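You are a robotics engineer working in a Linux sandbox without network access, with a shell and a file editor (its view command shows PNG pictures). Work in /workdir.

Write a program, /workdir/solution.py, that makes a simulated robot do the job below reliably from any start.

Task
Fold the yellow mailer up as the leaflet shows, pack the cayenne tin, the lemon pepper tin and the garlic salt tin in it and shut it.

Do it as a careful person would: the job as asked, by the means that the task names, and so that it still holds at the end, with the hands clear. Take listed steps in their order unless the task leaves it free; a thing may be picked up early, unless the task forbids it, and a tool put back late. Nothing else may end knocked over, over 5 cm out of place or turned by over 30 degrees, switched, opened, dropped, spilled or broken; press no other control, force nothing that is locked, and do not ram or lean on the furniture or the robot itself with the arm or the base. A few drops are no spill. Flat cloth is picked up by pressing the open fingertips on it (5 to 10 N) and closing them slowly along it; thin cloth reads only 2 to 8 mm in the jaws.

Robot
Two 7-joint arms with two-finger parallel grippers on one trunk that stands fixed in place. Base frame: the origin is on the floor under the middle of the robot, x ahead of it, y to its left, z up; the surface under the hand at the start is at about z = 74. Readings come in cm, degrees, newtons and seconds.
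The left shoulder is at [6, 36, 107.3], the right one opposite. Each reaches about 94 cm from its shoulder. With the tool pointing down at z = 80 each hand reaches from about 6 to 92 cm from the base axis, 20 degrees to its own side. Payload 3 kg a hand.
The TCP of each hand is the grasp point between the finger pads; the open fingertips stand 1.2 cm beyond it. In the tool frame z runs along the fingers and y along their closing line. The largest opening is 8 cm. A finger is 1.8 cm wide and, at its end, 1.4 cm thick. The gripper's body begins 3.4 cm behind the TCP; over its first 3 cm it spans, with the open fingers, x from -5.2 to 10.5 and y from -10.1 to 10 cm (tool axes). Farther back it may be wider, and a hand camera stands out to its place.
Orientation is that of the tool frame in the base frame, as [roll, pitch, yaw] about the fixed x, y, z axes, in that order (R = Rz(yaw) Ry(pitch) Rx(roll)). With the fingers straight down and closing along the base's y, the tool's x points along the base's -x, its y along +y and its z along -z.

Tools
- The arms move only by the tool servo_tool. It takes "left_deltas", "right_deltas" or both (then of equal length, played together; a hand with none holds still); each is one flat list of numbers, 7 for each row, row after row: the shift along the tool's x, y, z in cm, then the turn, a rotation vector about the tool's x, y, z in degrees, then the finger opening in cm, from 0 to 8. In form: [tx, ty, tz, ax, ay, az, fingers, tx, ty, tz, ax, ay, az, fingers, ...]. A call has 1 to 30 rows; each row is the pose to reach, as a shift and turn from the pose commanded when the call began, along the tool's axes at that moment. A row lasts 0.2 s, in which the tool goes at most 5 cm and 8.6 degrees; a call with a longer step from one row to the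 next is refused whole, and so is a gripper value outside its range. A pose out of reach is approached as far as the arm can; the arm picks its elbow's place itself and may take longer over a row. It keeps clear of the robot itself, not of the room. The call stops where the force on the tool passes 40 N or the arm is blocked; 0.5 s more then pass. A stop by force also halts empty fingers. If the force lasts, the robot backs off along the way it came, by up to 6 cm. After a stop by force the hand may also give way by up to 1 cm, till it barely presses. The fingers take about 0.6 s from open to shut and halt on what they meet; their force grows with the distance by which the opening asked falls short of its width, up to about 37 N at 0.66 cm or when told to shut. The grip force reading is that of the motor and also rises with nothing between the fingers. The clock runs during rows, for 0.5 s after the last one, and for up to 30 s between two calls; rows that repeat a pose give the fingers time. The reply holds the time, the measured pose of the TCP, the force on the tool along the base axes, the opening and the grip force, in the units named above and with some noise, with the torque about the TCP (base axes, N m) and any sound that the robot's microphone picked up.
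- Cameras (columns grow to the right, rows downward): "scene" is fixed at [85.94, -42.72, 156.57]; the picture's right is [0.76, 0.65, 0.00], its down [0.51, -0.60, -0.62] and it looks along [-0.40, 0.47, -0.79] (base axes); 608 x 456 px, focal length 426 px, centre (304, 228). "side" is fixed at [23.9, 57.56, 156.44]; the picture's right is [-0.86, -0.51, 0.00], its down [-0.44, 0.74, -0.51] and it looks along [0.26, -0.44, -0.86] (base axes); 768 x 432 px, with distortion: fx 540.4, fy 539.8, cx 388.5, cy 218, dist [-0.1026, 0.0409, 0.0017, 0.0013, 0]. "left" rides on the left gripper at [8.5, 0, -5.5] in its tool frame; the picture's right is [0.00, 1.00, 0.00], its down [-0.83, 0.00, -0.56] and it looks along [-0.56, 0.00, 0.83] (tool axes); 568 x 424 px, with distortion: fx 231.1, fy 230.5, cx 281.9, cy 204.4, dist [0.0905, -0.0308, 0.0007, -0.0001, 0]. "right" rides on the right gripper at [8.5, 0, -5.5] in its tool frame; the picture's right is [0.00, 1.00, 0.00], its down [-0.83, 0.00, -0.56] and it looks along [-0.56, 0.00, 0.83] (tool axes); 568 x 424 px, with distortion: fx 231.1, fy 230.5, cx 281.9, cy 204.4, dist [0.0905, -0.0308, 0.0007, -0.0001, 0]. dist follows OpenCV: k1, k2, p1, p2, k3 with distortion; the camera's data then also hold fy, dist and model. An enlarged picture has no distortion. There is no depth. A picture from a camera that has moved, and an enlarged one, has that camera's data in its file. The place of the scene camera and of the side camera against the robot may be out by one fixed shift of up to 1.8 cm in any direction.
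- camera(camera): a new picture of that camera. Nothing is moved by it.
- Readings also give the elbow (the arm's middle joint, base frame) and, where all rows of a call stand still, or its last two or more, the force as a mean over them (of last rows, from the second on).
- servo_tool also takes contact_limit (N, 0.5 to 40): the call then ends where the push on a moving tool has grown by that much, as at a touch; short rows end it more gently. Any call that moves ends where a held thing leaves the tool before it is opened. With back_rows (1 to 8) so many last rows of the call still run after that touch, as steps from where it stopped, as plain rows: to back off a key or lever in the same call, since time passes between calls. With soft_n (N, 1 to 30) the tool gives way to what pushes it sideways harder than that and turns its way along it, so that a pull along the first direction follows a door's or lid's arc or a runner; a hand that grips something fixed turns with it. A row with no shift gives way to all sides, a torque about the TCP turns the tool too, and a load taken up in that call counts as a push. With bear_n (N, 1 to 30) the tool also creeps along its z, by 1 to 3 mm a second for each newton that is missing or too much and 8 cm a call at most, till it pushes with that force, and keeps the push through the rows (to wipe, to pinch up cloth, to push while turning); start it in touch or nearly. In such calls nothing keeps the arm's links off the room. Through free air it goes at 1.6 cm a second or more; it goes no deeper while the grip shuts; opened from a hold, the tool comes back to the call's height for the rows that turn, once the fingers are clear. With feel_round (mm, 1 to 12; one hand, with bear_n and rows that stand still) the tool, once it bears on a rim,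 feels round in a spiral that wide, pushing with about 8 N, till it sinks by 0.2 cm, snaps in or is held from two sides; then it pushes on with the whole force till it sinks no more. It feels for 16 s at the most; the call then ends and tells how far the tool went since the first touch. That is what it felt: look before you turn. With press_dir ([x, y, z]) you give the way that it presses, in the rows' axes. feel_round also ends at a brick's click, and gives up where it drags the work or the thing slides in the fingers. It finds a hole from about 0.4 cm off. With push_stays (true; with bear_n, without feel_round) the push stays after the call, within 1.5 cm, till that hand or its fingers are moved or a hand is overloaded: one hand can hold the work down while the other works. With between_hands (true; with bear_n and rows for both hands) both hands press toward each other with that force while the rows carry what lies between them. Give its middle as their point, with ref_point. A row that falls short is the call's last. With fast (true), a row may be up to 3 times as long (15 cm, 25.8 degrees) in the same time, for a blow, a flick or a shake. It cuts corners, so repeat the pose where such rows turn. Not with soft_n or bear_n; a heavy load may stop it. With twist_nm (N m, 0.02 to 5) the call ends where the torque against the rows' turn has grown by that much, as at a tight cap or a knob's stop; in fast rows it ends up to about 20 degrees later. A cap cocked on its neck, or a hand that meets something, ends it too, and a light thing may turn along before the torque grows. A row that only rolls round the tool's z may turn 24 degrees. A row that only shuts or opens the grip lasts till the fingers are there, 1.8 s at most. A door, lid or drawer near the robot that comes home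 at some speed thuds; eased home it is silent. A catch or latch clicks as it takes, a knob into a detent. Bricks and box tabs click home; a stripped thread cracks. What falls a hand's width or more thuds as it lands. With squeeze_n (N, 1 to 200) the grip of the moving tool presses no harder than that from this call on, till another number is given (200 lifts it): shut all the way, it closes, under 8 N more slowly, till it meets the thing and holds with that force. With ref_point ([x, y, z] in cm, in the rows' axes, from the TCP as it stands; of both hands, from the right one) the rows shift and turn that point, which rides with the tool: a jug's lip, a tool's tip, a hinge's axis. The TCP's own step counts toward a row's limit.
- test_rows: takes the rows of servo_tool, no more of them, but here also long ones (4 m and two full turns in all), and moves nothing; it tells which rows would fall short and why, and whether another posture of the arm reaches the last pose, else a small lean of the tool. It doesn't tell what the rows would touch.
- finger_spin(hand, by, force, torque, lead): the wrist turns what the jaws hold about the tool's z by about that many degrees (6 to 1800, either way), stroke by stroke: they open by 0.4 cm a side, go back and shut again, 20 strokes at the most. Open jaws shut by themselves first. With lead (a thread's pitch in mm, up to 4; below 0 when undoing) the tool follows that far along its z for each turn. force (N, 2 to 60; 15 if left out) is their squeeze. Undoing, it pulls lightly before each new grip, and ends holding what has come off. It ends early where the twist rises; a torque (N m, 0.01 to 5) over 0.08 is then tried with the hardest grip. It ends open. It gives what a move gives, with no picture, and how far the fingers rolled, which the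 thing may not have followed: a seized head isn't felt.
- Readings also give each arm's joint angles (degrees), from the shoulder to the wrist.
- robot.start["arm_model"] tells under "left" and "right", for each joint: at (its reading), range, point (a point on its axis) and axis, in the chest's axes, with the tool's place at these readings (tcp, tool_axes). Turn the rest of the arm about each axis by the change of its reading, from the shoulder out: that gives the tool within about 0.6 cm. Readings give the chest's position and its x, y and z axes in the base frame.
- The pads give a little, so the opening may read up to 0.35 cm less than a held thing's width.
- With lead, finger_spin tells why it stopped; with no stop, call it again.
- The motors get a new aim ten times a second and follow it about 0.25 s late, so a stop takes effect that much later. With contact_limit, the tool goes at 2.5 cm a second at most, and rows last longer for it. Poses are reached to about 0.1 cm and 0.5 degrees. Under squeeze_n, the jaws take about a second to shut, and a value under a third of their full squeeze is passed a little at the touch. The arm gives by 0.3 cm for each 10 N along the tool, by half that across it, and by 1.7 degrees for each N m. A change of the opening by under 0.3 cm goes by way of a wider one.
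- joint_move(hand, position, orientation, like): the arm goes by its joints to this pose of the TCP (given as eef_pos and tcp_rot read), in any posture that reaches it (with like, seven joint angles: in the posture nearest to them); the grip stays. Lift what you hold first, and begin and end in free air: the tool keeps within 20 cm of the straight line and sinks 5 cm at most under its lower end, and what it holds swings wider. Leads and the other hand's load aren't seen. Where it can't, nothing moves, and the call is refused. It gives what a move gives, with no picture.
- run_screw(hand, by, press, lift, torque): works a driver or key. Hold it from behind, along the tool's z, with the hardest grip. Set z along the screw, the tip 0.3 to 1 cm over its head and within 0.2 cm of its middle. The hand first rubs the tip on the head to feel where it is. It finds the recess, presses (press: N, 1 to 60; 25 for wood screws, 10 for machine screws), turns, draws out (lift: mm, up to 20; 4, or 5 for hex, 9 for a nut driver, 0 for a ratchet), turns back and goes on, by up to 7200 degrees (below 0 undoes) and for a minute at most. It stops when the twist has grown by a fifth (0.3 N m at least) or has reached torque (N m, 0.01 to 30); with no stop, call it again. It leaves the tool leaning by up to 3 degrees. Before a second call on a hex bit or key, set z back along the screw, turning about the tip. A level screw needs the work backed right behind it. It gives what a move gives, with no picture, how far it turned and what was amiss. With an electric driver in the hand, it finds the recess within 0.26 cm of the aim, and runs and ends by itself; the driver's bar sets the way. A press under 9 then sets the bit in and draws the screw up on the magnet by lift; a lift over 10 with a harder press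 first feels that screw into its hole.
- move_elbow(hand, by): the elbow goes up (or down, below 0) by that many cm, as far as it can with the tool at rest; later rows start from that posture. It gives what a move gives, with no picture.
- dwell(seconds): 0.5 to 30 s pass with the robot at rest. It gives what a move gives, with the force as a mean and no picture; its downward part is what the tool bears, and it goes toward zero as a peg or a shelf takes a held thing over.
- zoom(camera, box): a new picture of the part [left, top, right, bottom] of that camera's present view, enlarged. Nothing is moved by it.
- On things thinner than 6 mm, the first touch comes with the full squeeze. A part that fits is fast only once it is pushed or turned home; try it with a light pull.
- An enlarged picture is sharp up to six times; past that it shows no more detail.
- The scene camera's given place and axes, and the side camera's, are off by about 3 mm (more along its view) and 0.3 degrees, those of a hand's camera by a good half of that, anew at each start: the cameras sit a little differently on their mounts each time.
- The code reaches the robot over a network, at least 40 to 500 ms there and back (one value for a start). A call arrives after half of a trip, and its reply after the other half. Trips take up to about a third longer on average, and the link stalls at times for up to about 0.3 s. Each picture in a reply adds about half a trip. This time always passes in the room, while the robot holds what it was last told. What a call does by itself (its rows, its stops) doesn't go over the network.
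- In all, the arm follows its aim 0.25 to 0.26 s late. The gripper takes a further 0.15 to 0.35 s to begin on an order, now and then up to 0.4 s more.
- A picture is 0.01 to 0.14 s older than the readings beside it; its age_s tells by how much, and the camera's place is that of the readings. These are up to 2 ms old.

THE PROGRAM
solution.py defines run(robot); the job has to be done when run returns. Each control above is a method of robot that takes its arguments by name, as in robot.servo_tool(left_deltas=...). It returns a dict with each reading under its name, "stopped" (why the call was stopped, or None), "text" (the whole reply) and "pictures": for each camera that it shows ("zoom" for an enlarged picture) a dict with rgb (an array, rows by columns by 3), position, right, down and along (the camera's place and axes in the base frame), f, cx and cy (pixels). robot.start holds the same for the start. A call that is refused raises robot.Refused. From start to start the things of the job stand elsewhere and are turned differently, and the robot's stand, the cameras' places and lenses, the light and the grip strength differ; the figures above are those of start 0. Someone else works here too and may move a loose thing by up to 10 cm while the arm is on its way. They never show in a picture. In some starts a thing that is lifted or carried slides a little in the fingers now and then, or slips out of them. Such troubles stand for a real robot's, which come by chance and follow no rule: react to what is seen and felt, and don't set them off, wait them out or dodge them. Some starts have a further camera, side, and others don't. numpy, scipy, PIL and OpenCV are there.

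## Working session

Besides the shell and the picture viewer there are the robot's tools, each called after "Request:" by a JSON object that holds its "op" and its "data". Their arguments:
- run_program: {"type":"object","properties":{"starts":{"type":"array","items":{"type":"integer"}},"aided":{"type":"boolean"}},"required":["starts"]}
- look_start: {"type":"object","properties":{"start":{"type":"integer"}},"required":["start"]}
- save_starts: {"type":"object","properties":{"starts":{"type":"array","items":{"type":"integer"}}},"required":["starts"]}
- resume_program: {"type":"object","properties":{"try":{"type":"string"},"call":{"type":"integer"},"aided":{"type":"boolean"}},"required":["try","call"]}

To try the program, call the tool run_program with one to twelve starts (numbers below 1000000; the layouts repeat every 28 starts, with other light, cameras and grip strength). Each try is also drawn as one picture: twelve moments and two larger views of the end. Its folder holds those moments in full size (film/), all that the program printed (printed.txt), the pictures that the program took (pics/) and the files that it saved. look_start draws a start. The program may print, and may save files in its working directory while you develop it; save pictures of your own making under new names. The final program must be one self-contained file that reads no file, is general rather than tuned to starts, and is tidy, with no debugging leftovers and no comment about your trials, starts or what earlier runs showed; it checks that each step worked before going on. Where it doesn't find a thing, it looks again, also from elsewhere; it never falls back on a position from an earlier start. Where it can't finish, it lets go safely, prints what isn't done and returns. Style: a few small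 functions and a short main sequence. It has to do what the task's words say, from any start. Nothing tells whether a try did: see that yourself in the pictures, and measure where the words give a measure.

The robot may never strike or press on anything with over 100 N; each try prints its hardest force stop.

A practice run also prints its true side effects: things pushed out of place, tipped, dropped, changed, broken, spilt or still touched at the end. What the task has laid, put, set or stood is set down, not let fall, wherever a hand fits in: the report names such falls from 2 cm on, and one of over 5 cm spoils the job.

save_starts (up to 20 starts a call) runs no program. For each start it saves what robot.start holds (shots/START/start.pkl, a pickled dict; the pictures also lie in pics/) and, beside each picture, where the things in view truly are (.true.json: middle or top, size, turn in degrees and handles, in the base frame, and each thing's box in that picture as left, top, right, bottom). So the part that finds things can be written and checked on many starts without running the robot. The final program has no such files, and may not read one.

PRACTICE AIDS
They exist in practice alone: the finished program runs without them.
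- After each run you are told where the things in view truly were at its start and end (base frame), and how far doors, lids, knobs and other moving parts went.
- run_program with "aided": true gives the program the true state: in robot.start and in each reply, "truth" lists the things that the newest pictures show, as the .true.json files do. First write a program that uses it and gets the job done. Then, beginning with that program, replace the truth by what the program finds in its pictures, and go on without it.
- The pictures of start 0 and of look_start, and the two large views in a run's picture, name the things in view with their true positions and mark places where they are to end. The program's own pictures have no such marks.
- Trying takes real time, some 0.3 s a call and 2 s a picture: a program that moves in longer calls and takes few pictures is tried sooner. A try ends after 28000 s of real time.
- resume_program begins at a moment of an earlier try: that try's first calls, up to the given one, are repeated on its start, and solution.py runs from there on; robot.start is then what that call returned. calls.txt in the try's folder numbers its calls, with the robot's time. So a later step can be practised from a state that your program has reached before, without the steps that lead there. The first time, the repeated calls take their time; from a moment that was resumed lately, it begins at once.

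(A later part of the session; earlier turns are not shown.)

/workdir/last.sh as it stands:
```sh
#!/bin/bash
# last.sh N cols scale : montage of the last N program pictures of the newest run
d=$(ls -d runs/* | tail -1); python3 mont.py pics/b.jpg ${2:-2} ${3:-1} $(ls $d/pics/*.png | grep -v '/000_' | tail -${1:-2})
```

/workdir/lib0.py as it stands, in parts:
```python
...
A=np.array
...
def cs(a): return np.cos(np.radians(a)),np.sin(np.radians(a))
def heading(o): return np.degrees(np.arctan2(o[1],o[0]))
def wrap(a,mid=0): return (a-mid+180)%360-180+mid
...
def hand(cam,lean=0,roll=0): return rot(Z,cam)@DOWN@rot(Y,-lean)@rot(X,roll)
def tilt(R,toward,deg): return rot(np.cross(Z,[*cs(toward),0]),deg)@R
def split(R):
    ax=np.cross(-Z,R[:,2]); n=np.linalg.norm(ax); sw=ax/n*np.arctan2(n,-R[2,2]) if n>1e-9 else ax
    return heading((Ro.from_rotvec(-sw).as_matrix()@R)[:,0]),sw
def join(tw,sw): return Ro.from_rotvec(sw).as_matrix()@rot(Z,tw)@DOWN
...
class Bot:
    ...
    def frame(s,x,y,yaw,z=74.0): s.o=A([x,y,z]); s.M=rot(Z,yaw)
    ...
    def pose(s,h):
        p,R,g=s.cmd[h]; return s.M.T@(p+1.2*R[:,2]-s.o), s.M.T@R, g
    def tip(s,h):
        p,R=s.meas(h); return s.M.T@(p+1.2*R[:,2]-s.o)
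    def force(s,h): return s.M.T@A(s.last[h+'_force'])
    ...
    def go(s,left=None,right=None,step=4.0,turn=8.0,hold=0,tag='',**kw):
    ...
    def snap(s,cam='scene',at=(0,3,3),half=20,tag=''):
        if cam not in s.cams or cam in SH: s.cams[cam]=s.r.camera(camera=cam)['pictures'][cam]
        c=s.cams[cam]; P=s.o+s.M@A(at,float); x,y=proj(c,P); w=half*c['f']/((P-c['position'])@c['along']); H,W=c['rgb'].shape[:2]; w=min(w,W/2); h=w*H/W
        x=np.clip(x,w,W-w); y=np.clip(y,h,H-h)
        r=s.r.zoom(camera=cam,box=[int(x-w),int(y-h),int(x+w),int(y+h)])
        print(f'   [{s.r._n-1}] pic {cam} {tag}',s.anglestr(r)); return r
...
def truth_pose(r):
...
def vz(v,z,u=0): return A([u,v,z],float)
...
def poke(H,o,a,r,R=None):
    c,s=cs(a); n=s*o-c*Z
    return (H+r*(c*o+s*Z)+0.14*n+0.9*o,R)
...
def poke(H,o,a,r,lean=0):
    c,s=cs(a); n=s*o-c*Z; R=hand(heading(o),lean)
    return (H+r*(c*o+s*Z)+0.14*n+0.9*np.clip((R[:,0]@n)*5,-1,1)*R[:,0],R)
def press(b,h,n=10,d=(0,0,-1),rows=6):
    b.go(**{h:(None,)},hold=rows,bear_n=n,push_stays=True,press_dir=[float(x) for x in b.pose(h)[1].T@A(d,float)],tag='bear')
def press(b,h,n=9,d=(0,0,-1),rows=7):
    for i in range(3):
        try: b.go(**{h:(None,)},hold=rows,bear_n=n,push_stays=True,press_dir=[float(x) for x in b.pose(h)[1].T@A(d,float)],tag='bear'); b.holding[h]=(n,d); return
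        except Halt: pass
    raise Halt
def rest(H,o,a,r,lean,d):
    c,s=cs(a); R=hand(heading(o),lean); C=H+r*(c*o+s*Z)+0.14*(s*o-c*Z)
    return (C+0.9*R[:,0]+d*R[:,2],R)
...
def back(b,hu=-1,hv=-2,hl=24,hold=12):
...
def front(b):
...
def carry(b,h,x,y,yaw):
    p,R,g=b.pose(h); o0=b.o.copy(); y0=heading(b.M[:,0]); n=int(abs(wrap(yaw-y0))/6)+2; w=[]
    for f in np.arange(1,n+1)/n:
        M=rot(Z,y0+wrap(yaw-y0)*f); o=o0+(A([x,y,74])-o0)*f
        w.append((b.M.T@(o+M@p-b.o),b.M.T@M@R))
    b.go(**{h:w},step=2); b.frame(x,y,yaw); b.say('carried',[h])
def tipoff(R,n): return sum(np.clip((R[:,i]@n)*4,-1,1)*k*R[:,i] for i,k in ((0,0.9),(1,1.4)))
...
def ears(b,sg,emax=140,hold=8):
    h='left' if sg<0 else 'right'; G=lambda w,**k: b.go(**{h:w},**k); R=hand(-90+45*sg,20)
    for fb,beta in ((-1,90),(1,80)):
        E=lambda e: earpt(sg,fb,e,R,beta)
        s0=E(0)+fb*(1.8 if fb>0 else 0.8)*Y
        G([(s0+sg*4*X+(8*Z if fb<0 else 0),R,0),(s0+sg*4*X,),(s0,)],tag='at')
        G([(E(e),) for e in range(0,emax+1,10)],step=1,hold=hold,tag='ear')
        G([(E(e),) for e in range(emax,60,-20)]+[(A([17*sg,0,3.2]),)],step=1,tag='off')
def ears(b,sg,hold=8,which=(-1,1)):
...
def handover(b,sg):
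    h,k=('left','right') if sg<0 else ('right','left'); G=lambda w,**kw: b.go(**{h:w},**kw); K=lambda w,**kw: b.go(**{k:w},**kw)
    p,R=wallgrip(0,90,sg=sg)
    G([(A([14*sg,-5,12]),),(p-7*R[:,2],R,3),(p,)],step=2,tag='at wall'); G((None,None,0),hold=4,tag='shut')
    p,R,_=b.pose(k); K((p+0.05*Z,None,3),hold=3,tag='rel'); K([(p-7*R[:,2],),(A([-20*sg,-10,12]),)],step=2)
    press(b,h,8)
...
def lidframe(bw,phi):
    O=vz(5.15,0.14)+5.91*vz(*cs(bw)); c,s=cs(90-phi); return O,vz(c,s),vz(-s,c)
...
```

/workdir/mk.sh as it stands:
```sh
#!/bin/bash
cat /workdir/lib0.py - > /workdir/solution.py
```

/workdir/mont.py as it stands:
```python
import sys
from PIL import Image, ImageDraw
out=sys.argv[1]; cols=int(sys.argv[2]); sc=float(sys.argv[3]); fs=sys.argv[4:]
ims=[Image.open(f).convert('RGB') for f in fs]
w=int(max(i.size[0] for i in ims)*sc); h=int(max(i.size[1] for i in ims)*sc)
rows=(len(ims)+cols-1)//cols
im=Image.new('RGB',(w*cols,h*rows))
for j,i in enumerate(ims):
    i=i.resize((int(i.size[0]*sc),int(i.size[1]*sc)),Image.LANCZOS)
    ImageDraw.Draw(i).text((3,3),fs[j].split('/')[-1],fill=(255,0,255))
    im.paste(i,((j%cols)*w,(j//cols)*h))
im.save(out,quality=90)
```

```bash
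cd /workdir; cp lib0.py lib0_old.py; python3 - <<'E'
import ast
src=open('lib0.py').read(); t=ast.parse(src); L=src.split('\n')
last={}
for n in t.body:
    if isinstance(n,ast.FunctionDef): last[n.name]=n
drop=set()
for n in t.body:
    if isinstance(n,ast.FunctionDef) and (last[n.name] is not n or n.name in('back12','flift','sidelift','nudge','hemgo','side','tipto','pinch','chain','touch')): drop|=set(range(n.lineno-1,n.end_lineno))
open('lib0.py','w').write('\n'.join(l for i,l in enumerate(L) if i not in drop))
E
cat >> lib0.py <<'E'
def side(b,sg,vw=-1.0):
    h,k=('left','right') if sg<0 else ('right','left'); G=lambda w,**kw: b.go(**{h:w},**kw); K=lambda w,**kw: b.go(**{k:w},**kw)
    o=sg*X; H=9.82*o+0.14*Z-2.0*Y; p0=b.pose(k)[0]; up=5 if sg<0 else 3.9
    G([(A([27*sg,-2.5,6]),hand(heading(o),30),0)])
    K((p0+vz(10.3*(1-cs(29)[0])*(sg<0),up),),step=1,tag='raised')
    G([(A([25*sg,-2,1.4]),),(A([22.3*sg,-2,1.4]),)],step=1,tag='under')
    K((p0+0.2*Z,),step=0.6); press(b,k,9)
    G([rest(H,o,a,r,l,d) for a,r,l,d in ((16,12.3,32,1.8),(22,12.25,40,2.1),(30,12.2,47,2.2),(45,12.2,48,2.2))]+[poke(H,o,a,11,45) for a in (45,55,68)],step=1,tag='poke')
    def strad(P,n,rho,g,tw=1):
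        R=tilt(hand(heading(o)-sg*tw*wrap(sg*(heading(o)+90))),heading(o),rho); c=cs(rho)[0]*o-cs(rho)[1]*Z
        if g==0: return (P+tipoff(R,n),R,0)
        return (P+(g/2+0.7+0.7*np.clip(4*(c@n),-1,1))*c,R,g)
    c,s=cs(70); n=s*o-c*Z; P=H+10.8*(c*o+s*Z)+0.14*n+1.0*Y
    G([strad(P,n,l,0,t) for t,l in ((0.33,40),(0.66,35),(1,30))])
    G([strad(P,n,30,g) for g in (1.5,3,4.5,6)],step=0.4,tag='opened')
    def hem(f,r=4.1):
        c,s=cs(f); n=c*o+s*Z; a=cs(f/2)
        return 9.82*o+6.06*Z+0.68*(-a[1]*o+a[0]*Z)+r*(-s*o+c*Z)+0.14*n+vw*Y,n
    G([strad(*hem(f),30,6) for f in (-10,0,20,40)]+[strad(*hem(f),l,5.6) for f,l in ((60,30),(75,28),(90,25))],step=1,tag='hem90')
    w=[]
    for f in (105,120,135,148):
        P,n=hem(f); rho=(180-f)*0.28; g=(10.0-P@o)/cs(rho)[0]; w.append(strad(P,n,rho,g))
    G(w,step=0.4,tag='hem148')
    seat(b,sg,vw)
def seat(b,sg,vw=-1.0):
    h='left' if sg<0 else 'right'; G=lambda w,**kw: b.go(**{h:w},**kw); P=lambda u,z:A([u*sg,vw,z])
    G((P(8.45,2.3),hand(-90),3.1),step=0.3,hold=2,tag='upright')
    G((None,),hold=10,bear_n=25,tag='palm')
    for i in range(6):
        z=b.tip(h)[2]
        if z<1.62: break
        G([(None,None,g) for g in (4.5,4.5,4.5,3.1,3.1,3.1)*4],bear_n=25,tag='chew')
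        if z-b.tip(h)[2]<0.02 and i>1: break
    G((P(8.5,2.2),None,3.1),tag='ease')
    G([(P(9.1,2.25),None,1.9),(P(9.5,2.35),None,0)],step=0.2,hold=4,tag='shut',squeeze_n=200)
    G((None,),hold=3,squeeze_n=10)
    for i in range(2): G((None,),hold=12,bear_n=25,tag='palm')
    G((P(9.5,2.1),))
    G((None,None,2.5),hold=3,squeeze_n=200); G((P(9.5,9),),step=1,tag='up')
def shift(b,h,x,y,yaw):
    p,R,g=b.pose(h); b.go(**{h:(p+0.1*Z,)}); carry(b,h,x,y,yaw); press(b,h,8); b.frame(*truth_pose(b.last))
E
./mk.sh <<'E'
def job(b,robot):
    b.frame(*truth_pose(robot.start))
    back(b,hold=6); front(b)
    b.frame(*truth_pose(b.last)); shift(b,'right',50,24,-90)
    ears(b,-1); side(b,-1); handover(b,-1)
    shift(b,'left',50,29,-90)
    ears(b,1); side(b,1)
    b.go(right=((25,0,14),)); b.snap('scene',(0,0,4),18)
E
```

```text
(no output)
```

Request:
{"op": "run_program", "data": {"starts": [14], "aided": true}}

```text
start 14: the program ran to its end; ended at 192 s after 69 calls; force stops 4, the hardest at 55 N; side effects: fry mailer front is still touched; fry mailer left inner is still touched; picture: runs/071_start14/film.png
truly, at the start (base frame, cm): yellow mailer middle [52.2, 21.9, 74.1], turned -23.0 degrees; cayenne tin middle [47.2, -18.7, 75.6], turned -105.0 degrees; yellow mailer inside top [52.4, 22.3, 74.3], turned -23.0 degrees; lemon pepper tin middle [55.3, -21.3, 75.6], turned -110.0 degrees; garlic salt tin middle [63.4, -24.0, 75.6], turned -104.0 degrees; yellow mailer back wall middle [55.3, 29.4, 74.1], turned to -0.0 degrees (shut 90.0, open 0.0); yellow mailer right back ear middle [66.1, 24.7, 74.1], turned to 0.0 degrees (shut 90.0, open 0.0); yellow mailer right lid wing middle [68.4, 32.6, 74.1], turned to 0.0 degrees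 (shut 90.0, open 0.0); yellow mailer lid middle [58.4, 36.7, 74.1], turned to -0.0 degrees (shut 90.0, open 0.0); yellow mailer right outer wall middle [64.0, 17.0, 74.1], turned to -0.0 degrees (shut 90.0, open 0.0); yellow mailer right wall top middle [67.0, 15.7, 74.1], turned to -0.0 degrees (shut 90.0, open 0.0); yellow mailer tuck flap middle [61.3, 43.7, 74.1], turned to -0.0 degrees (shut 90.0, open 0.0); yellow mailer right inner wall middle [70.0, 14.5, 74.1], turned to -0.0 degrees (shut 90.0, open 0.0); yellow mailer left back ear middle [44.4, 33.8, 74.1], turned to 0.0 degrees (shut 90.0, open 0.0); yellow mailer left lid wing middle [48.4, 40.9, 74.1], turned to 0.0 degrees (shut 90.0, open 0.0); yellow mailer front wall middle [49.1, 14.5, 74.1], turned to 0.0 degrees (shut 90.0, open 0.0)
truly, at the end (base frame, cm): yellow mailer middle [50.4, 24.5, 74.1], turned -90.0 degrees; cayenne tin middle [47.2, -18.7, 75.6], turned -105.0 degrees; yellow mailer inside top [50.8, 24.5, 74.3], turned -90.0 degrees; lemon pepper tin middle [55.3, -21.3, 75.6], turned -110.0 degrees; yellow mailer right front ear middle [45.1, 12.8, 77.0], turned to 0.0 degrees (shut 90.0, open 0.0); yellow mailer left front ear middle [47.4, 34.2, 77.0], turned to 86.3 degrees (shut 90.0, open 0.0); yellow mailer left inner wall middle [50.4, 34.1, 80.2], turned to 86.1 degrees (shut 90.0, open 0.0); yellow mailer front wall middle [45.1, 24.6, 77.1], turned to 87.7 degrees (shut 90.0, open 0.0); yellow mailer left wall top middle [50.5, 36.9, 79.8], turned to 28.9 degrees (shut 90.0, open 0.0); yellow mailer left outer wall middle [50.5, 35.7, 76.8], turned to 63.9 degrees (shut 90.0, open 0.0); yellow mailer right outer wall middle [50.3, 11.7, 74.2], turned to 0.5 degrees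 (shut 90.0, open 0.0); yellow mailer left back ear middle [54.2, 33.4, 77.4], turned to 106.4 degrees (shut 90.0, open 0.0); yellow mailer right wall top middle [50.3, 8.4, 74.2], turned to -0.0 degrees (shut 90.0, open 0.0); yellow mailer right back ear middle [56.4, 12.8, 76.8], turned to -5.9 degrees (shut 90.0, open 0.0); yellow mailer back wall middle [56.3, 24.5, 77.0], turned to 76.3 degrees (shut 90.0, open 0.0); yellow mailer right inner wall middle [50.3, 5.2, 74.2], turned to -0.0 degrees (shut 90.0, open 0.0)
truly, parts that move: yellow mailer back wall turns from 90 (shut) to 0 (open) degrees: -0 at the start, -0 to 143.9 on the way, 76.3 at the end; yellow mailer right back ear turns from 90 (shut) to 0 (open) degrees: 0 at the start, -21 to 0 on the way, -5.9 at the end; yellow mailer right lid wing turns from 90 (shut) to 0 (open) degrees: 0 at the start, 0 to 0 on the way, -0 at the end; yellow mailer lid turns from 90 (shut) to 0 (open) degrees: -0 at the start, -57 to 30.5 on the way, -28.7 at the end; yellow mailer right outer wall turns from 90 (shut) to 0 (open) degrees: -0 at the start, -0 to 1 on the way, 0.5 at the end; yellow mailer right wall top turns from 90 (shut) to 0 (open) degrees: -0 at the start, -0 to -0 on the way, -0 at the end; yellow mailer tuck flap turns from 90 (shut) to 0 (open) degrees: -0 at the start, -0.6 to 7.5 on the way, -0.6 at the end; yellow mailer right inner wall turns from 90 (shut) to 0 (open) degrees: -0 at the start, -0 to -0 on the way, -0 at the end
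fe=89 liw=97 low=89 lwt=52
[51] upright L[-8.47 -1.03  2.38] F[-2.3 -1.1  3.5] liw=102 lwt=50
[52] palm L[-8.43 -0.97  1.97] d[-0.02 -0.1   0.74] F[-1.1 -6.5 24.5] lbe=90 liw=104 lwt=49
[53] chew L[-8.44 -0.92  1.94] d[-0.05 -0.07  0.73] F[-3.4 -4.7 24.4] g3.18 M=50.1,24.1,-90.2 bw=72 liw=101 lwt=52
[54] chew L[-8.45 -0.86  1.93] d[-0.01 -0.05  0.72] F[-0.8 -3.1 24. ] g3.21 M=50.2,24.1,-90.3 bw=73 lbe=89 liw=100 lwt=53
[55] chew L[-8.47 -0.84  1.92] d[-0.02 -0.04  0.76] F[-1.5 -2.3 25.4] g3.21 liw=99 lwt=55
[56] ease L[-8.51 -1.2   1.98] d[-0.01 -0.2  -0.22] F[-3.5  2.   0.7] g3.24 M=50.0,24.2,-89.3 liw=101 lwt=52
[57] shut L[-9.57 -1.18  2.03] d[-0.07 -0.18 -0.32] F[-2.4  1.  -3.5] g0.86 M=50.0,24.2,-89.5 bw=74 lbe=90 lfe=90 liw=124 low=90 lwt=55
[59] palm L[-9.02 -1.06  2.01] d[ 0.16 -0.08  0.84] F[11.2 -4.8 28. ] g2.15 M=50.0,24.3,-89.7 bw=75 lbe=89 liw=120 lwt=43
[60] palm L[-9.07 -1.02  1.99] d[ 0.14 -0.06  0.8 ] F[ 9.4 -3.4 26.8] g2.08 M=50.0,24.3,-89.8 bw=76 liw=119 lwt=44
[63] up L[-9.67 -1.2   8.83] M=49.9,24.4,-89.4 lbe=76 lfe=86 liw=70 low=51 lwt=32
[64] SPIKE left L[-7.24 -5.04  6.91] F[ 1.6 -0.5  5. ] R[ 6.34 -5.17  3.54] F[1.3 0.5 2.9] g0.29 stopped in row 22 (left hand): the force on the tool passed its limit at 45 N (the readings are from after the stop); the commanded pose is now the measured one M=50.1,24.4,-89.8 bw=75 lbe=92 liw=86 low=57 lwt=29
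    stopped in row 22 (left hand): the force on the tool passed its limit at 45 N (the readings are from after the stop); the commanded pose is now the measured one
[65] bear R[ 6.33 -5.14  3.54] F[ 2.4 -2.2  9. ] g0.29 lbe=93 low=58 lwt=30
[66] SPIKE left L[-6.76 -4.89  6.72] F[ 1.8 -3.8  8.9] g3.19 R[ 6.3  -5.07  3.55] F[ 1.  -1.5  5.6] g0.3 stopped in row 2 (left hand): the force on the tool passed its limit at 55 N (the readings are from after the stop); the commanded pose is now the measured one M=50.3,24.4,-90.0 bw=76 fw=88 lbe=102 low=62 lwt=29
    stopped in row 2 (left hand): the force on the tool passed its limit at 55 N (the readings are from after the stop); the commanded pose is now the measured one
[67] bear R[ 6.26 -5.06  3.55] F[ 1.9 -0.  10.2] g0.29 lbe=101 lwt=30
[68] at wall L[-6.69 -4.68  6.69] F[ 1.2 -0.   5.5] g3.09 q[  33   11  -27  151   63   31 -142] stopped in row 2 (left hand): the force on the tool passed its limit at 42 N (the readings are from after the stop); the commanded pose is now the measured one M=50.4,24.5,-90.3 lbe=106 low=64 lwt=29
HALT
   [69] pic scene
```

```bash
cd /workdir; cat runs/071_start14/printed.txt | sed -n 1,48p | cut -c1-200
```

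```text
[3] bear R[-0.97 -1.92  0.67] F[-0.7 -4.2 14.5] M=52.2,22.0,-22.7
[11] arc L[-0.06 23.61 10.66] d[-0.06  0.28  0.14] F[0.6 5.7 3.4] M=52.2,22.0,-22.6 bw=7 l=30 tf=8
[14] poke L[-0.09  3.14 17.07] F[0.  1.2 1.6] M=52.2,22.0,-22.8 bw=81 fw=1 l=26 tf=3
[15] down L[-0.1  11.    4.07] M=52.2,22.0,-23.0 bw=54 l=18 tf=1
[16] SPIKE right L[0.19 2.3  3.51] F[-0.2  3.7  7. ] R[-0.89 -2.17  0.72] F[ 0.2 -2.4  0.6] stopped in row 18 (right hand): the force on the tool passed its limit at 40 N (the readings are from after 
    stopped in row 18 (right hand): the force on the tool passed its limit at 40 N (the readings are from after the stop); the commanded pose is now the measured one
[17] bear R[-0.87 -2.14  0.66] F[-1.3 -7.4 12.2] 
[18] 146 L[0.15 1.82 3.05] d[0.15 0.63 0.35] F[ 1.9 14.8 13.7] bw=139 l=-48 lbe=-7 rbe=-7
[19] more 141 L[0.16 1.66 2.89] d[0.16 0.53 0.38] F[ 0.8 11.9 14.7] bw=142 l=-53 lbe=-14 rbe=-14
[20] more 144 L[0.16 1.59 2.78] d[0.16 0.53 0.44] F[ 2.6 11.5 15.7] bw=143 l=-56 lbe=-18 rbe=-18
[21] dwell L[0.14 1.54 2.73] d[0.14 0.48 0.39] F[ 3.2  9.9 14.4] R[-0.88 -2.14  0.66] F[ 0.4 -9.4 14.1] bw=144 l=-57 lbe=-21 rbe=-21
[22] away L[-0.26 23.8  23.91] M=52.2,21.7,-23.0 bw=81 l=-28 lbe=-8 rbe=-8
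[23] off R[ -1.13 -13.93   9.38] d[-0.03  0.02 -0.16] 
[24] over L[-0.06 13.79 16.41] M=52.2,21.7,-22.8
[26] tip L[ 0.05 24.    4.16] M=52.8,23.2,-23.0 tilt43 bw=73 lbe=-6 rbe=-6
[27] in R[ 6.54 -5.8   8.57] M=52.8,23.1,-23.0 tilt43
[28] shut R[ 6.56 -5.8   8.63] F[-0.3  0.3  2.5] g0.3 M=52.4,22.1,-23.7 tilt33 bw=69 fw=23 l=-29 rbe=-4 row=1
[29] let go L[ 0.07 29.87 22.05] fw=24
[30] 98 R[ 6.55 -4.57  3.76] g0.29 M=52.2,21.8,-22.9 tilt1 bw=70 fw=96 rbe=-6
[31] 90 R[ 6.48 -5.19  3.6 ] d[-0.01 -0.03 -0.19] g0.29 M=52.1,21.7,-23.2 fw=89
[33] carried R[ 6.53 -5.19  3.78] g0.29 M=50.0,24.1,-89.9 tilt1 bw=71 fw=88 row=0
[34] bear R[ 6.46 -5.11  3.59] F[ 1.3 -0.6  7.1] g0.29 M=50.1,24.1,-89.8 fw=89
[35] at L[-12.35  -7.74   2.99] d[ 0.05 -0.05 -0.18] M=50.0,24.1,-89.8 bw=72
[36] ear L[-8.61 -1.69  3.18] F[-3.3  2.6  4.5] M=50.1,23.9,-89.6 lfe=154
[37] off L[-17.09   0.06   3.05] M=50.1,24.1,-89.8 lfe=79
[38] at L[-14.     9.11   2.89] lbe=-5
[39] ear L[-6.69  2.1   2.63] d[-0.07 -0.23  0.03] rot1.0 F[-5.2  0.1  8.4] M=50.1,24.1,-89.6 bw=78 lbe=141 llwg=-1
[40] off L[-16.95  -0.08   3.22] M=50.1,24.1,-89.9 bw=71 lbe=74
[42] raised R[ 6.69 -3.87  8.19] g0.29 M=50.8,24.1,-89.8 tilt26 fw=63
[43] under L[-22.35  -2.02   1.36] M=50.8,24.0,-89.8 tilt27
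[45] bear R[ 6.57 -5.22  3.57] F[ 1.2 -0.8  9.9] g0.29 M=50.1,24.1,-90.3 fw=89 liw=4 low=8 lwt=4
[46] poke L[-14.74  -2.08   9.59] M=50.1,24.2,-90.0 bw=72 lbe=75 lfe=86 liw=10 low=56 lwt=18
[48] opened L[-17.5   -1.02   8.08] F[-1.4  0.1  1.1] bw=71 lbe=77 lfe=87 liw=7 low=61 lwt=14
[49] hem90 L[-7.8  -0.95  5.61] F[-1.  -1.1  2.5] lbe=97 lfe=90 liw=24 low=90 lwt=61
[50] hem148 L[-8.43 -1.01  2.51] F[ 0.1 -0.7  1.3] M=50.1,24.1,-90.0 lbe=89 lfe=89 liw=97 low=89 lwt=52
[51] upright L[-8.47 -1.03  2.38] F[-2.3 -1.1  3.5] liw=102 lwt=50
[52] palm L[-8.43 -0.97  1.97] d[-0.02 -0.1   0.74] F[-1.1 -6.5 24.5] lbe=90 liw=104 lwt=49
[53] chew L[-8.44 -0.92  1.94] d[-0.05 -0.07  0.73] F[-3.4 -4.7 24.4] g3.18 M=50.1,24.1,-90.2 bw=72 liw=101 lwt=52
[54] chew L[-8.45 -0.86  1.93] d[-0.01 -0.05  0.72] F[-0.8 -3.1 24. ] g3.21 M=50.2,24.1,-90.3 bw=73 lbe=89 liw=100 lwt=53
[55] chew L[-8.47 -0.84  1.92] d[-0.02 -0.04  0.76] F[-1.5 -2.3 25.4] g3.21 liw=99 lwt=55
[56] ease L[-8.51 -1.2   1.98] d[-0.01 -0.2  -0.22] F[-3.5  2.   0.7] g3.24 M=50.0,24.2,-89.3 liw=101 lwt=52
[57] shut L[-9.57 -1.18  2.03] d[-0.07 -0.18 -0.32] F[-2.4  1.  -3.5] g0.86 M=50.0,24.2,-89.5 bw=74 lbe=90 lfe=90 liw=124 low=90 lwt=55
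[59] palm L[-9.02 -1.06  2.01] d[ 0.16 -0.08  0.84] F[11.2 -4.8 28. ] g2.15 M=50.0,24.3,-89.7 bw=75 lbe=89 liw=120 lwt=43
[60] palm L[-9.07 -1.02  1.99] d[ 0.14 -0.06  0.8 ] F[ 9.4 -3.4 26.8] g2.08 M=50.0,24.3,-89.8 bw=76 liw=119 lwt=44
[63] up L[-9.67 -1.2   8.83] M=49.9,24.4,-89.4 lbe=76 lfe=86 liw=70 low=51 lwt=32
[64] SPIKE left L[-7.24 -5.04  6.91] F[ 1.6 -0.5  5. ] R[ 6.34 -5.17  3.54] F[1.3 0.5 2.9] g0.29 stopped in row 22 (left hand): the force on the tool passed its limit at 45 N (the readings are from af
    stopped in row 22 (left hand): the force on the tool passed its limit at 45 N (the readings are from after the stop); the commanded pose is now the measured one
[65] bear R[ 6.33 -5.14  3.54] F[ 2.4 -2.2  9. ] g0.29 lbe=93 low=58 lwt=30
```

```bash
cd /workdir; cat >> lib0.py <<'E'
def standup(b,sg,top=89):
    h='left' if sg<0 else 'right'; G=lambda w,**k: b.go(**{h:w},**k)
    def P(a):
        c,s=cs(a); return (A([10.2*sg,5.15+4.75*c-3.55*s-0.9,0.14+4.75*s+3.55*c]),hand(-90),0)
    G([(A([17*sg,1,8]),),(P(68)[0]+1.2*Z,hand(-90),0)],tag='over')
    for a in (76,82,top): G(P(a),step=0.3,tag='a%d'%a)
    G((b.pose(h)[0]+[0,-0.7,2],),step=1,tag='up')
E
./mk.sh <<'E'
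def job(b,robot):
    b.frame(*truth_pose(robot.start)); b.cmd['right'][2]=0; b.cmd['left'][2]=0; b.holding['right']=(8,(0,0,-1))
    standup(b,-1); side(b,-1); handover(b,-1)
    shift(b,'left',50,29,-90)
    ears(b,1); side(b,1)
    b.go(right=((25,0,14),)); b.snap('scene',(0,0,4),18)
E
```

```text
(no output)
```

Request:
{"op": "resume_program", "data": {"try": "071_start14", "call": 40, "aided": true}}

```text
start 14: the program ran to its end; ended at 279 s after 67 calls; force stops 0; side effects: fry mailer front is still touched; picture: runs/072_start14/film.png
truly, at the start (base frame, cm): yellow mailer middle [52.2, 21.9, 74.1], turned -23.0 degrees; cayenne tin middle [47.2, -18.7, 75.6], turned -105.0 degrees; yellow mailer inside top [52.4, 22.3, 74.3], turned -23.0 degrees; lemon pepper tin middle [55.3, -21.3, 75.6], turned -110.0 degrees; garlic salt tin middle [63.4, -24.0, 75.6], turned -104.0 degrees; yellow mailer back wall middle [55.3, 29.4, 74.1], turned to -0.0 degrees (shut 90.0, open 0.0); yellow mailer right back ear middle [66.1, 24.7, 74.1], turned to 0.0 degrees (shut 90.0, open 0.0); yellow mailer right lid wing middle [68.4, 32.6, 74.1], turned to 0.0 degrees (shut 90.0, open 0.0); yellow mailer lid middle [58.4, 36.7, 74.1], turned to -0.0 degrees (shut 90.0, open 0.0); yellow mailer right outer wall middle [64.0, 17.0, 74.1], turned to -0.0 degrees (shut 90.0, open 0.0); yellow mailer right wall top middle [67.0, 15.7, 74.1], turned to -0.0 degrees (shut 90.0, open 0.0); yellow mailer tuck flap middle [61.3, 43.7, 74.1], turned to -0.0 degrees (shut 90.0, open 0.0); yellow mailer right inner wall middle [70.0, 14.5, 74.1], turned to -0.0 degrees (shut 90.0, open 0.0); yellow mailer left back ear middle [44.4, 33.8,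 74.1], turned to 0.0 degrees (shut 90.0, open 0.0); yellow mailer left lid wing middle [48.4, 40.9, 74.1], turned to 0.0 degrees (shut 90.0, open 0.0); yellow mailer front wall middle [49.1, 14.5, 74.1], turned to 0.0 degrees (shut 90.0, open 0.0)
truly, at the end (base frame, cm): yellow mailer middle [50.0, 29.2, 74.2], turned -90.0 degrees; cayenne tin middle [47.2, -18.7, 75.6], turned -105.0 degrees; yellow mailer inside top [50.4, 29.2, 74.3], turned -90.0 degrees; lemon pepper tin middle [55.3, -21.3, 75.6], turned -110.0 degrees; garlic salt tin middle [63.4, -24.0, 75.6], turned -104.0 degrees; yellow mailer left front ear middle [47.0, 38.7, 77.0], turned to 89.4 degrees (shut 90.0, open 0.0); yellow mailer left wall top middle [50.0, 38.7, 80.1], turned to 87.2 degrees (shut 90.0, open 0.0); yellow mailer left inner wall middle [50.0, 38.3, 77.2], turned to 92.1 degrees (shut 90.0, open 0.0); yellow mailer left outer wall middle [50.0, 39.1, 77.1], turned to 89.5 degrees (shut 90.0, open 0.0); yellow mailer front wall middle [44.8, 29.2, 77.1], turned to 89.2 degrees (shut 90.0, open 0.0); yellow mailer left back ear middle [53.2, 38.7, 77.2], turned to 89.4 degrees (shut 90.0, open 0.0); yellow mailer back wall middle [55.4, 29.2, 77.1], turned to 84.1 degrees (shut 90.0, open 0.0); yellow mailer left lid wing middle [58.8, 40.1, 84.0], turned to -1.2 degrees (shut 90.0, open 0.0); yellow mailer lid middle [58.8, 29.2, 84.0], turned to -31.4 degrees (shut 90.0, open 0.0); yellow mailer right front ear middle [47.0, 19.7, 77.0], turned to 89.4 degrees (shut 90.0, open 0.0); yellow mailer right inner wall middle [50.0, 20.1, 77.2], turned to 89.9 degrees (shut 90.0, open 0.0)
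truly, parts that move: yellow mailer back wall turns from 90 (shut) to 0 (open) degrees: -0 at the start, -0 to 146.9 on the way, 84.1 at the end; yellow mailer right back ear turns from 90 (shut) to 0 (open) degrees: 0 at the start, -27.9 to 141.2 on the way, 89.4 at the end; yellow mailer right lid wing turns from 90 (shut) to 0 (open) degrees: 0 at the start, -1.5 to 0 on the way, -1.5 at the end; yellow mailer lid turns from 90 (shut) to 0 (open) degrees: -0 at the start, -60 to 30.2 on the way, -31.4 at the end; yellow mailer right outer wall turns from 90 (shut) to 0 (open) degrees: -0 at the start, -0 to 90.6 on the way, 89.5 at the end; yellow mailer right wall top turns from 90 (shut) to 0 (open) degrees: -0 at the start, -0.1 to 92 on the way, 89.4 at the end; yellow mailer tuck flap turns from 90 (shut) to 0 (open) degrees: -0 at the start, -0.5 to 7.7 on the way, -0.5 at the end; yellow mailer right inner wall turns from 90 (shut) to 0 (open) degrees: -0 at the start, -0.1 to 109.8 on the way, 89.9 at the end
50.0,24.3,-89.6 bw=82 lbe=90 lfe=90 liw=110 lwt=70
[26] palm L[-9.47 -0.96  1.63] d[-0.06 -0.1   0.71] F[-3.9 -5.9 23.6] g0.94 heard: click M=50.0,24.3,-90.0 bw=83 liw=95 lwt=86
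[27] palm L[-9.47 -0.94  1.59] d[-0.06 -0.1   0.81] F[-3.7 -6.  26.9] g0.94 liw=92 lwt=88
[30] up L[-9.54 -1.06  9.08] g2.56 M=49.9,24.4,-89.7 lbe=89 lfe=89 row=1
[31] at wall L[-6.42 -5.3   3.92] M=49.9,24.4,-89.8
[32] shut L[-6.42 -5.28  3.94] F[0.  2.3 0.3] g0.28 M=49.9,24.4,-89.6
[33] rel R[ 6.53 -5.15  2.96] M=49.8,24.4,-90.0
[35] bear L[-6.44 -5.26  3.96] F[ 1.1 -1.6  6.6] g0.27 M=49.8,24.4,-89.9 fw=90 l=-31
[37] carried L[-6.51 -5.33  4.  ] g0.27 M=49.9,29.2,-90.1 fw=89
[38] bear L[-6.51 -5.3   3.98] F[ 1.5 -1.8  6.2] g0.27 fw=90
[39] at R[12.45 -7.77  3.25] M=49.9,29.2,-90.0
[40] ear R[ 8.62 -1.66  3.29] F[3.3 1.6 2.1] M=50.0,29.4,-89.9 fw=89 rfe=152 row=0
[41] off R[16.87 -0.03  3.16] M=50.0,29.3,-90.0 rfe=79
[42] at R[13.99  8.44  3.07] d[ 0.15 -0.05  0.07] F[5.3 1.2 0.9] M=50.1,29.5,-88.6 rbe=-8 rlwg=-2
[43] ear R[6.65 2.2  2.69] F[ 2.8 -0.1  1.8] M=50.0,29.4,-89.6 rbe=141
[44] off R[17.03 -0.1   3.17] M=50.0,29.3,-89.5 lwt=87 rbe=74
[46] raised L[-6.26 -5.18  7.57] g0.28 M=49.8,29.1,-90.0 tilt7 fw=83 low=89
[47] under R[22.39 -1.99  1.56] d[0.09 0.01 0.16] F[ 2.4  0.  -1. ] M=49.8,29.3,-89.7 tilt7 row=1
[49] bear L[-6.36 -5.15  3.94] F[-0.6  1.3  6.2] g0.27 M=50.0,29.3,-89.8 fw=89 low=90 riw=4 row=7 rwt=4
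[50] poke R[14.67 -1.97  9.7 ] M=50.1,29.3,-89.7 rbe=82 rfe=86 riw=9 row=56 rwt=16
[52] opened R[17.57 -0.97  8.07] F[ 0.2  0.8 -1.2] g6.06 rbe=83 rfe=87 riw=6 row=61 rwt=13
[53] hem90 R[ 7.81 -1.05  5.47] F[0.7 0.2 2. ] M=50.0,29.3,-89.7 rbe=90 rfe=90 riw=13 row=90 rwt=74
[54] hem148 R[ 8.48 -1.    2.61] rbe=89 rfe=89 riw=57 row=89 rwt=91
[55] upright R[ 8.43 -1.08  2.29] F[-2.2 -0.3  0.2] g3.19 riw=60
[56] palm R[ 8.33 -0.97  1.56] d[ 0.07 -0.06  0.72] F[ 4.4 -4.  24.1] g3.19 rbe=94 rfe=93 riw=64 row=91
[57] ease R[ 8.77 -1.16  1.61] g3.19 M=50.0,29.3,-90.0 rbe=89 rfe=89 riw=66 row=89 rwt=92
[58] shut R[ 9.47 -1.06  2.17] d[-0.03 -0.06 -0.18] F[ 0.3 -0.9 -2.6] g0.91 M=50.1,29.2,-89.7 rbe=90 rfe=90 riw=110 row=90 rwt=70
[60] palm R[ 9.43 -0.95  1.57] d[ 0.14 -0.11  0.76] F[ 9.5 -6.9 25.3] g0.93 heard: click M=50.1,29.3,-89.7 riw=91 rwt=90
[61] palm R[ 9.41 -0.93  1.56] d[ 0.16 -0.11  0.78] F[10.7 -7.1 25.9] g0.93 M=50.1,29.3,-89.5
[64] up R[ 9.75 -1.16  8.36] d[ 0.06 -0.04 -0.16] M=50.0,29.2,-90.0 rbe=89 rfe=89 riw=90 rwt=89
   [67] pic scene  M=50.0,29.2,-90.1 bw=84
```

```bash
cd /workdir; cat runs/072_start14/printed.txt | sed -n 1,20p | cut -c1-200; ./last.sh 1 1 1
```

```text
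[1] over L[-10.26   2.74   6.97] M=49.9,24.3,-90.0 bw=70 fw=89 lbe=78 lfe=91 llwg=-2
[2] a76 L[-10.17   2.04   5.68] F[-0.7 -2.   4.1] bw=72 lbe=79
[3] a82 L[-10.19   1.46   5.42] F[-0.4 -1.3  3. ] bw=79 lbe=78
[4] a89 L[-10.16   0.8    4.99] F[-0.6 -2.4  3.9] bw=86 lbe=79
[5] up L[-10.19   0.14   6.84] rbe=-10
[7] raised R[ 6.68 -3.78  8.14] g0.29 M=50.7,24.2,-89.9 tilt27 bw=78 fw=63 rbe=-8
[8] under L[-22.24  -1.96   1.36] M=50.7,24.2,-89.8 tilt27
[10] bear R[ 6.58 -5.09  3.47] F[ 4.8 -0.5 11.4] g0.29 M=50.1,24.2,-90.3 fw=89 liw=4 low=7 lwt=4 rbe=-10
[11] poke L[-14.69  -1.97   9.52] M=50.0,24.3,-90.2 lbe=78 liw=11 llwg=-1 low=55 lwt=18
[13] opened L[-17.37  -0.96   7.97] M=50.0,24.3,-90.0 bw=76 lbe=80 liw=9 low=61 lwt=15
[14] hem90 L[-7.79 -0.99  5.63] F[-0.3 -1.5  2.3] lbe=95 lfe=92 liw=23 low=90 lwt=62
[15] hem148 L[-8.45 -0.93  2.69] F[ 1.5 -0.5  2. ] M=50.0,24.3,-90.3 lbe=90 lfe=91 liw=85 low=89 lwt=63
[16] upright L[-8.39 -0.98  2.34] M=50.0,24.3,-90.1 lbe=93 liw=92 low=90 lwt=60
[17] palm L[-8.35 -0.91  1.84] d[-0.03 -0.1   0.72] F[-1.8 -6.6 24. ] bw=77 lbe=94 lwt=62
[18] LEFT left L[-8.67 -0.91  1.88] F[0.8 0.1 1.6] R[ 6.59 -5.06  3.47] F[ 3.1 -1.6  8.7] g0.29 stopped in row 6 (left hand): the held thing left the tool; the commanded pose is now the measured one M
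[19] chew L[-8.34 -0.79  1.8 ] d[-0.02 -0.09  0.75] F[-1.3 -5.9 24.8] g3.16 M=50.1,24.3,-90.3 bw=78 lbe=94 lfe=92 liw=85 low=90 lwt=68
[20] LEFT left L[-8.49 -0.8   1.81] F[-3.1 -3.3  4.5] g2.98 R[ 6.55 -5.07  3.47] F[0.4 2.  8.6] g0.29 stopped in row 11 (left hand): the held thing left the tool; the commanded pose is now the measure
[21] chew L[-8.33 -0.67  1.69] d[-0.06 -0.14  0.81] F[-4.  -8.6 27. ] g3.18 bw=80 lbe=94 liw=78 lwt=76
[22] chew L[-8.38 -0.6   1.59] d[-0.07 -0.09  0.75] F[-4.6 -5.9 24.9] g3.18 M=50.1,24.2,-90.5 bw=83 lbe=92 liw=66 lwt=88
[23] ease L[-8.43 -1.05  1.92] d[ 0.07 -0.05 -0.28] F[-1.8  0.5 -1.3] M=50.0,24.3,-89.8 lbe=89 liw=76 lwt=78
```

View /workdir/pics/b.jpg

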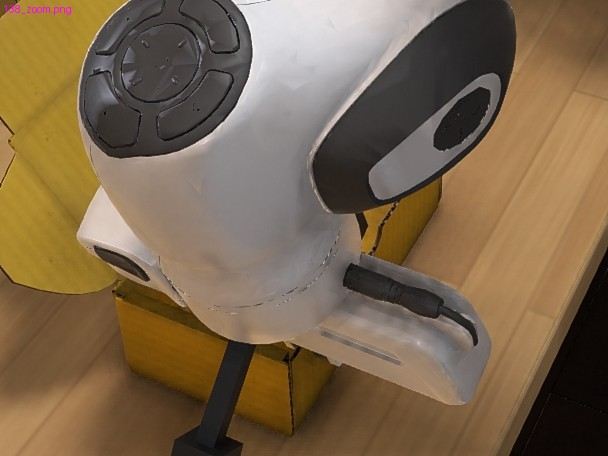

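```bash
cd /workdir; cat >> lib0.py <<'E'
def wing(b,sg,phi=37):
    h='left' if sg<0 else 'right'; G=lambda w,**k: b.go(**{h:w},**k); R=hand(-90+70*sg,40)
    def P(u,s,n,f=phi):
        O,S,N=lidframe(84,f); return (O+u*sg*X+s*S+n*N,R,0)
    G([P(19,5,2),P(17.5,4.2,-2),P(14.2,4.2,-2)],tag='behind')
    G([P(*p) for p in ((13.5,4.2,1),(12.3,4.3,3.5),(10,4.5,5),(7.5,4.5,4.4),(6,4.5,2.2),(5.5,4.5,1.3))],step=0.8,tag='w')
    for f in (45,53,60,66,72):
        G(P(5.5,4.5,1.3,f),step=0.4,tag='f%d'%f)
        if np.linalg.norm(b.force(h))>10: break
    G([P(6,4.5,2.6,f-6),P(7.5,4.5,4.4,50),P(12,5,5,45),P(17,6,5)],step=1.2,tag='off')
def hemgrip(sg,v=-2,lean=25,z=3.8): return A([9.48*sg,v,z]),hand(-90,lean)
def tohem(b,h,sg,k=None):
    G=lambda w,**kw: b.go(**{h:w},**kw); p,R=hemgrip(sg)
    G([(p-7*R[:,2],R,3.5),(p,)],step=2,tag='at hem'); G((None,None,0),hold=4,tag='shut')
    if k:
        K=lambda w,**kw: b.go(**{k:w},**kw); p,R,_=b.pose(k); K((p+0.05*Z,None,3),hold=3,tag='rel'); K([(p-7*R[:,2],),(A([-20*sg,-6,13]),)],step=2)
    press(b,h,8)
def tuckgrip(phi,t,u=4.5,r=2.4,bw=84,sg=1):
    O,S,N=lidframe(bw,phi); return O+u*sg*X+9.96*S+r*(cs(t)[0]*S+cs(t)[1]*N),tilt(hand(90-90*sg),90,phi-t)
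def tuck(b,sg,phi=42):
    h='left' if sg<0 else 'right'; G=lambda w,**k: b.go(**{h:w},**k)
    p,R=tuckgrip(phi,0,sg=sg); R=tuckgrip(phi,25,sg=sg)[1]
    G([(A([16*sg,8,24]),),(p-5*R[:,2],R,7),(p,)],tag='over'); G((None,None,0),hold=4,tag='shut')
    for f,t in ((50,45),(58,70),(62,95)): G(tuckgrip(f,t,sg=sg),step=0.8,turn=5,tag='t%d'%t)
    G([tuckgrip(f,t,sg=sg) for f,t in ((54,72),(45,55))],turn=5,tag='back')
    p,R,_=b.pose(h); G((None,None,4),hold=3,tag='open'); G((p-6*R[:,2],),tag='off')
E
./mk.sh <<'E'
def job(b,robot):
    b.frame(*truth_pose(robot.start)); b.cmd['right'][2]=0; b.cmd['left'][2]=0; b.holding['left']=(8,(0,0,-1))
    wing(b,1); b.snap('scene',(0,4,6),18)
    tohem(b,'right',1,'left'); shift(b,'right',49,22,-90)
    wing(b,-1,42)
    tuck(b,-1); b.go(left=((-20,15,25),))
    shift(b,'right',50,15,-5)
    p,R,_=b.pose('right'); b.go(right=(None,None,3.5),hold=3); b.go(right=[(p-7*R[:,2],),((-5,-25,20),)],tag='away')
    b.snap('scene',(0,4,6),18); b.snap('side',(0,4,6),22)
E
```

```text
(no output)
```

Request:
{"op": "resume_program", "data": {"try": "072_start14", "call": 105, "aided": true}}

```text
start 14: the program ran to its end; ended at 367 s after 41 calls; force stops 1, the hardest at 46 N; side effects: none; picture: runs/073_start14/film.png
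truly, at the start (base frame, cm): yellow mailer middle [52.2, 21.9, 74.1], turned -23.0 degrees; cayenne tin middle [47.2, -18.7, 75.6], turned -105.0 degrees; yellow mailer inside top [52.4, 22.3, 74.3], turned -23.0 degrees; lemon pepper tin middle [55.3, -21.3, 75.6], turned -110.0 degrees; garlic salt tin middle [63.4, -24.0, 75.6], turned -104.0 degrees; yellow mailer back wall middle [55.3, 29.4, 74.1], turned to -0.0 degrees (shut 90.0, open 0.0); yellow mailer right back ear middle [66.1, 24.7, 74.1], turned to 0.0 degrees (shut 90.0, open 0.0); yellow mailer right lid wing middle [68.4, 32.6, 74.1], turned to 0.0 degrees (shut 90.0, open 0.0); yellow mailer lid middle [58.4, 36.7, 74.1], turned to -0.0 degrees (shut 90.0, open 0.0); yellow mailer right outer wall middle [64.0, 17.0, 74.1], turned to -0.0 degrees (shut 90.0, open 0.0); yellow mailer right wall top middle [67.0, 15.7, 74.1], turned to -0.0 degrees (shut 90.0, open 0.0); yellow mailer tuck flap middle [61.3, 43.7, 74.1], turned to -0.0 degrees (shut 90.0, open 0.0); yellow mailer right inner wall middle [70.0, 14.5, 74.1], turned to -0.0 degrees (shut 90.0, open 0.0); yellow mailer left back ear middle [44.4, 33.8, 74.1], turned to 0.0 degrees (shut 90.0, open 0.0); yellow mailer left lid wing middle [48.4, 40.9, 74.1], turned to 0.0 degrees (shut 90.0, open 0.0); yellow mailer front wall middle [49.1, 14.5, 74.1], turned to 0.0 degrees (shut 90.0, open 0.0)
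truly, at the end (base frame, cm): yellow mailer middle [50.0, 14.9, 74.1], turned -5.0 degrees; cayenne tin middle [47.2, -18.7, 75.6], turned -105.0 degrees; lemon pepper tin middle [55.3, -21.3, 75.6], turned -110.0 degrees; garlic salt tin middle [63.4, -24.0, 75.6], turned -104.0 degrees; yellow mailer tuck flap middle [51.1, 26.9, 90.2], turned to 44.9 degrees (shut 90.0, open 0.0); yellow mailer front wall middle [49.5, 9.5, 77.1], turned to 85.2 degrees (shut 90.0, open 0.0); yellow mailer left front ear middle [40.2, 12.7, 77.1], turned to 89.4 degrees (shut 90.0, open 0.0); yellow mailer left wall top middle [40.5, 15.8, 80.1], turned to 88.4 degrees (shut 90.0, open 0.0); small teal board middle [55.3, -21.3, 74.4], turned -108.0 degrees; yellow mailer right lid wing middle [59.1, 21.5, 85.2], turned to 95.1 degrees (shut 90.0, open 0.0); yellow mailer right front ear middle [59.2, 10.9, 77.1], turned to 89.4 degrees (shut 90.0, open 0.0); yellow mailer right wall top middle [59.5, 14.0, 80.1], turned to 87.7 degrees (shut 90.0, open 0.0); yellow mailer left inner wall middle [40.9, 15.8, 77.2], turned to 90.9 degrees (shut 90.0, open 0.0); yellow mailer left outer wall middle [40.2, 15.8, 77.1], turned to 89.5 degrees (shut 90.0, open 0.0); yellow mailer lid middle [50.8, 23.9, 83.8], turned to -34.7 degrees (shut 90.0, open 0.0); yellow mailer right inner wall middle [59.1, 14.1, 77.2], turned to 91.6 degrees (shut 90.0, open 0.0)
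truly, parts that move: yellow mailer back wall turns from 90 (shut) to 0 (open) degrees: -0 at the start, -0 to 85.6 on the way, 83.9 at the end; yellow mailer right back ear turns from 90 (shut) to 0 (open) degrees: 0 at the start, -9.7 to 141.6 on the way, 89.4 at the end; yellow mailer right lid wing turns from 90 (shut) to 0 (open) degrees: 0 at the start, -1.2 to 172 on the way, 95.1 at the end; yellow mailer lid turns from 90 (shut) to 0 (open) degrees: -0 at the start, -62.3 to -0 on the way, -34.7 at the end; yellow mailer right outer wall turns from 90 (shut) to 0 (open) degrees: -0 at the start, -0 to 90.5 on the way, 89.5 at the end; yellow mailer right wall top turns from 90 (shut) to 0 (open) degrees: -0 at the start, -0 to 87.7 on the way, 87.7 at the end; yellow mailer tuck flap turns from 90 (shut) to 0 (open) degrees: -0 at the start, -0.4 to 92.6 on the way, 44.9 at the end; yellow mailer right inner wall turns from 90 (shut) to 0 (open) degrees: -0 at the start, -0.1 to 111.2 on the way, 91.6 at the end
89.3 l=-38 rlwg=161
[3] f45 R[ 5.41  8.11 10.13] F[ 0.9 -1.8  0.3] M=50.2,29.3,-89.0 bw=83 l=-46 rlwg=156
[4] f53 R[5.39 8.64 9.79] F[ 0.6 -2.3  1.2] M=50.2,29.3,-88.7 l=-53
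[5] f60 R[5.34 9.03 9.57] d[-0.16  0.01  0.18] F[-1.1 -2.6  1.2] l=-55 rlwg=162
[6] f66 R[5.46 9.39 9.24] d[-0.04  0.04  0.21] F[-1.9 -1.4  1.6] l=-59 rlwg=163
[7] f72 R[5.43 9.67 8.72] F[-0.9 -2.3  2.7] l=-62 rlwg=172
[8] off R[16.93  5.45 13.92] M=50.1,29.2,-89.4 rlwg=96
   [10] pic scene  M=50.1,29.2,-89.7
[11] at hem R[ 9.39 -1.85  3.9 ] rfe=89
[12] shut R[ 9.47 -1.83  3.9 ] F[ 2.3 -0.4  0.7] g0.93 rbe=90 rfe=90 riw=92
[13] rel L[-6.4  -5.36  3.57] M=50.1,29.3,-89.7 rbe=89
[15] bear R[ 9.34 -1.82  3.89] F[ 2.2 -2.   7.6] g0.93 M=50.1,29.4,-90.0 fw=88 l=-35 rbe=90
[17] carried R[ 9.27 -1.82  3.91] F[-1.4  1.3  5.6] g0.93 M=49.0,22.3,-89.8 rbe=89 rfe=89 rlwg=95
[18] bear R[ 9.29 -1.83  3.91] F[-0.1  1.6  8.5] g0.93 M=49.0,22.3,-89.5
[19] behind L[-14.32   9.87   7.85] M=49.0,22.2,-89.9 llwg=-1
[20] w L[-5.52  7.9  10.24] F[-0.2 -0.8  1.5] M=49.1,22.2,-90.1 fw=87 l=-49 llwg=149
[21] f45 L[-5.52  8.09 10.19] F[-0.2 -2.   0.9] M=49.2,22.2,-90.2 l=-50 llwg=150
[22] f53 L[-5.44  8.55  9.76] M=49.2,22.2,-90.5 l=-55 llwg=153
[23] f60 L[-5.53  8.98  9.49] F[ 0.6 -1.4  2.3] M=49.2,22.2,-90.7 l=-58
[24] f66 L[-5.6   9.3   9.14] F[ 1.7 -2.2  1.2] l=-62 llwg=157
[25] f72 L[-5.53  9.65  8.82] d[-0.03  0.01  0.18] F[ 0.3 -2.2  1.4] llwg=168
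[26] off L[-17.08   6.13  13.76] M=49.1,22.2,-90.0 llwg=91
[27] over L[-4.42 13.98 15.18] M=49.0,22.2,-89.8 l=-35
[28] shut L[-4.34 13.82 15.21] d[ 0.15 -0.21  0.02] F[ 1.5 -2.3 -0.5] g0.26 M=49.1,22.2,-90.1 l=-38 tf=27
[29] t45 L[-4.45 13.53 15.03] d[ 0.05 -0.08  0.22] F[ 3.6 -1.5  2.5] g0.26 l=-41 tf=41
[30] t70 L[-4.47 13.68 13.93] d[ 0.03 -0.03  0.28] F[ 1.6 -0.4  3.2] g0.26 M=49.1,22.2,-89.9 l=-48 tf=66
[31] t95 L[-4.5  13.28 12.98] d[0.   0.03 0.27] F[1.6 0.5 2.1] g0.26 M=49.1,22.2,-89.7 l=-53 tf=93
[32] back L[-4.38 12.27 15.51] g0.26 M=49.0,22.2,-89.8 bw=84 fw=86 l=-38 tf=54
[33] open L[-4.4  12.39 15.51] g3.94 l=-35 tf=45
[34] off L[-4.55 11.24 21.5 ] g3.94 
[37] carried R[ 9.48 -2.05  3.95] F[-2.1 -3.9  8.9] g0.91 M=49.9,14.9,-5.2 fw=85
[38] bear R[ 9.5  -2.03  3.95] F[-0.4 -1.5  7.3] g0.91 M=50.0,14.9,-5.2
[40] away R[ -1.89 -20.36  17.91] q[-54  27  83 146 -19  18 -42] ELB-44 the right forearm leant on something, up to 82 N stopped in row 9 (right hand): the arm was blocked; the commanded pose is now the measured one 
HALT
   [41] pic scene  rwt=88
```

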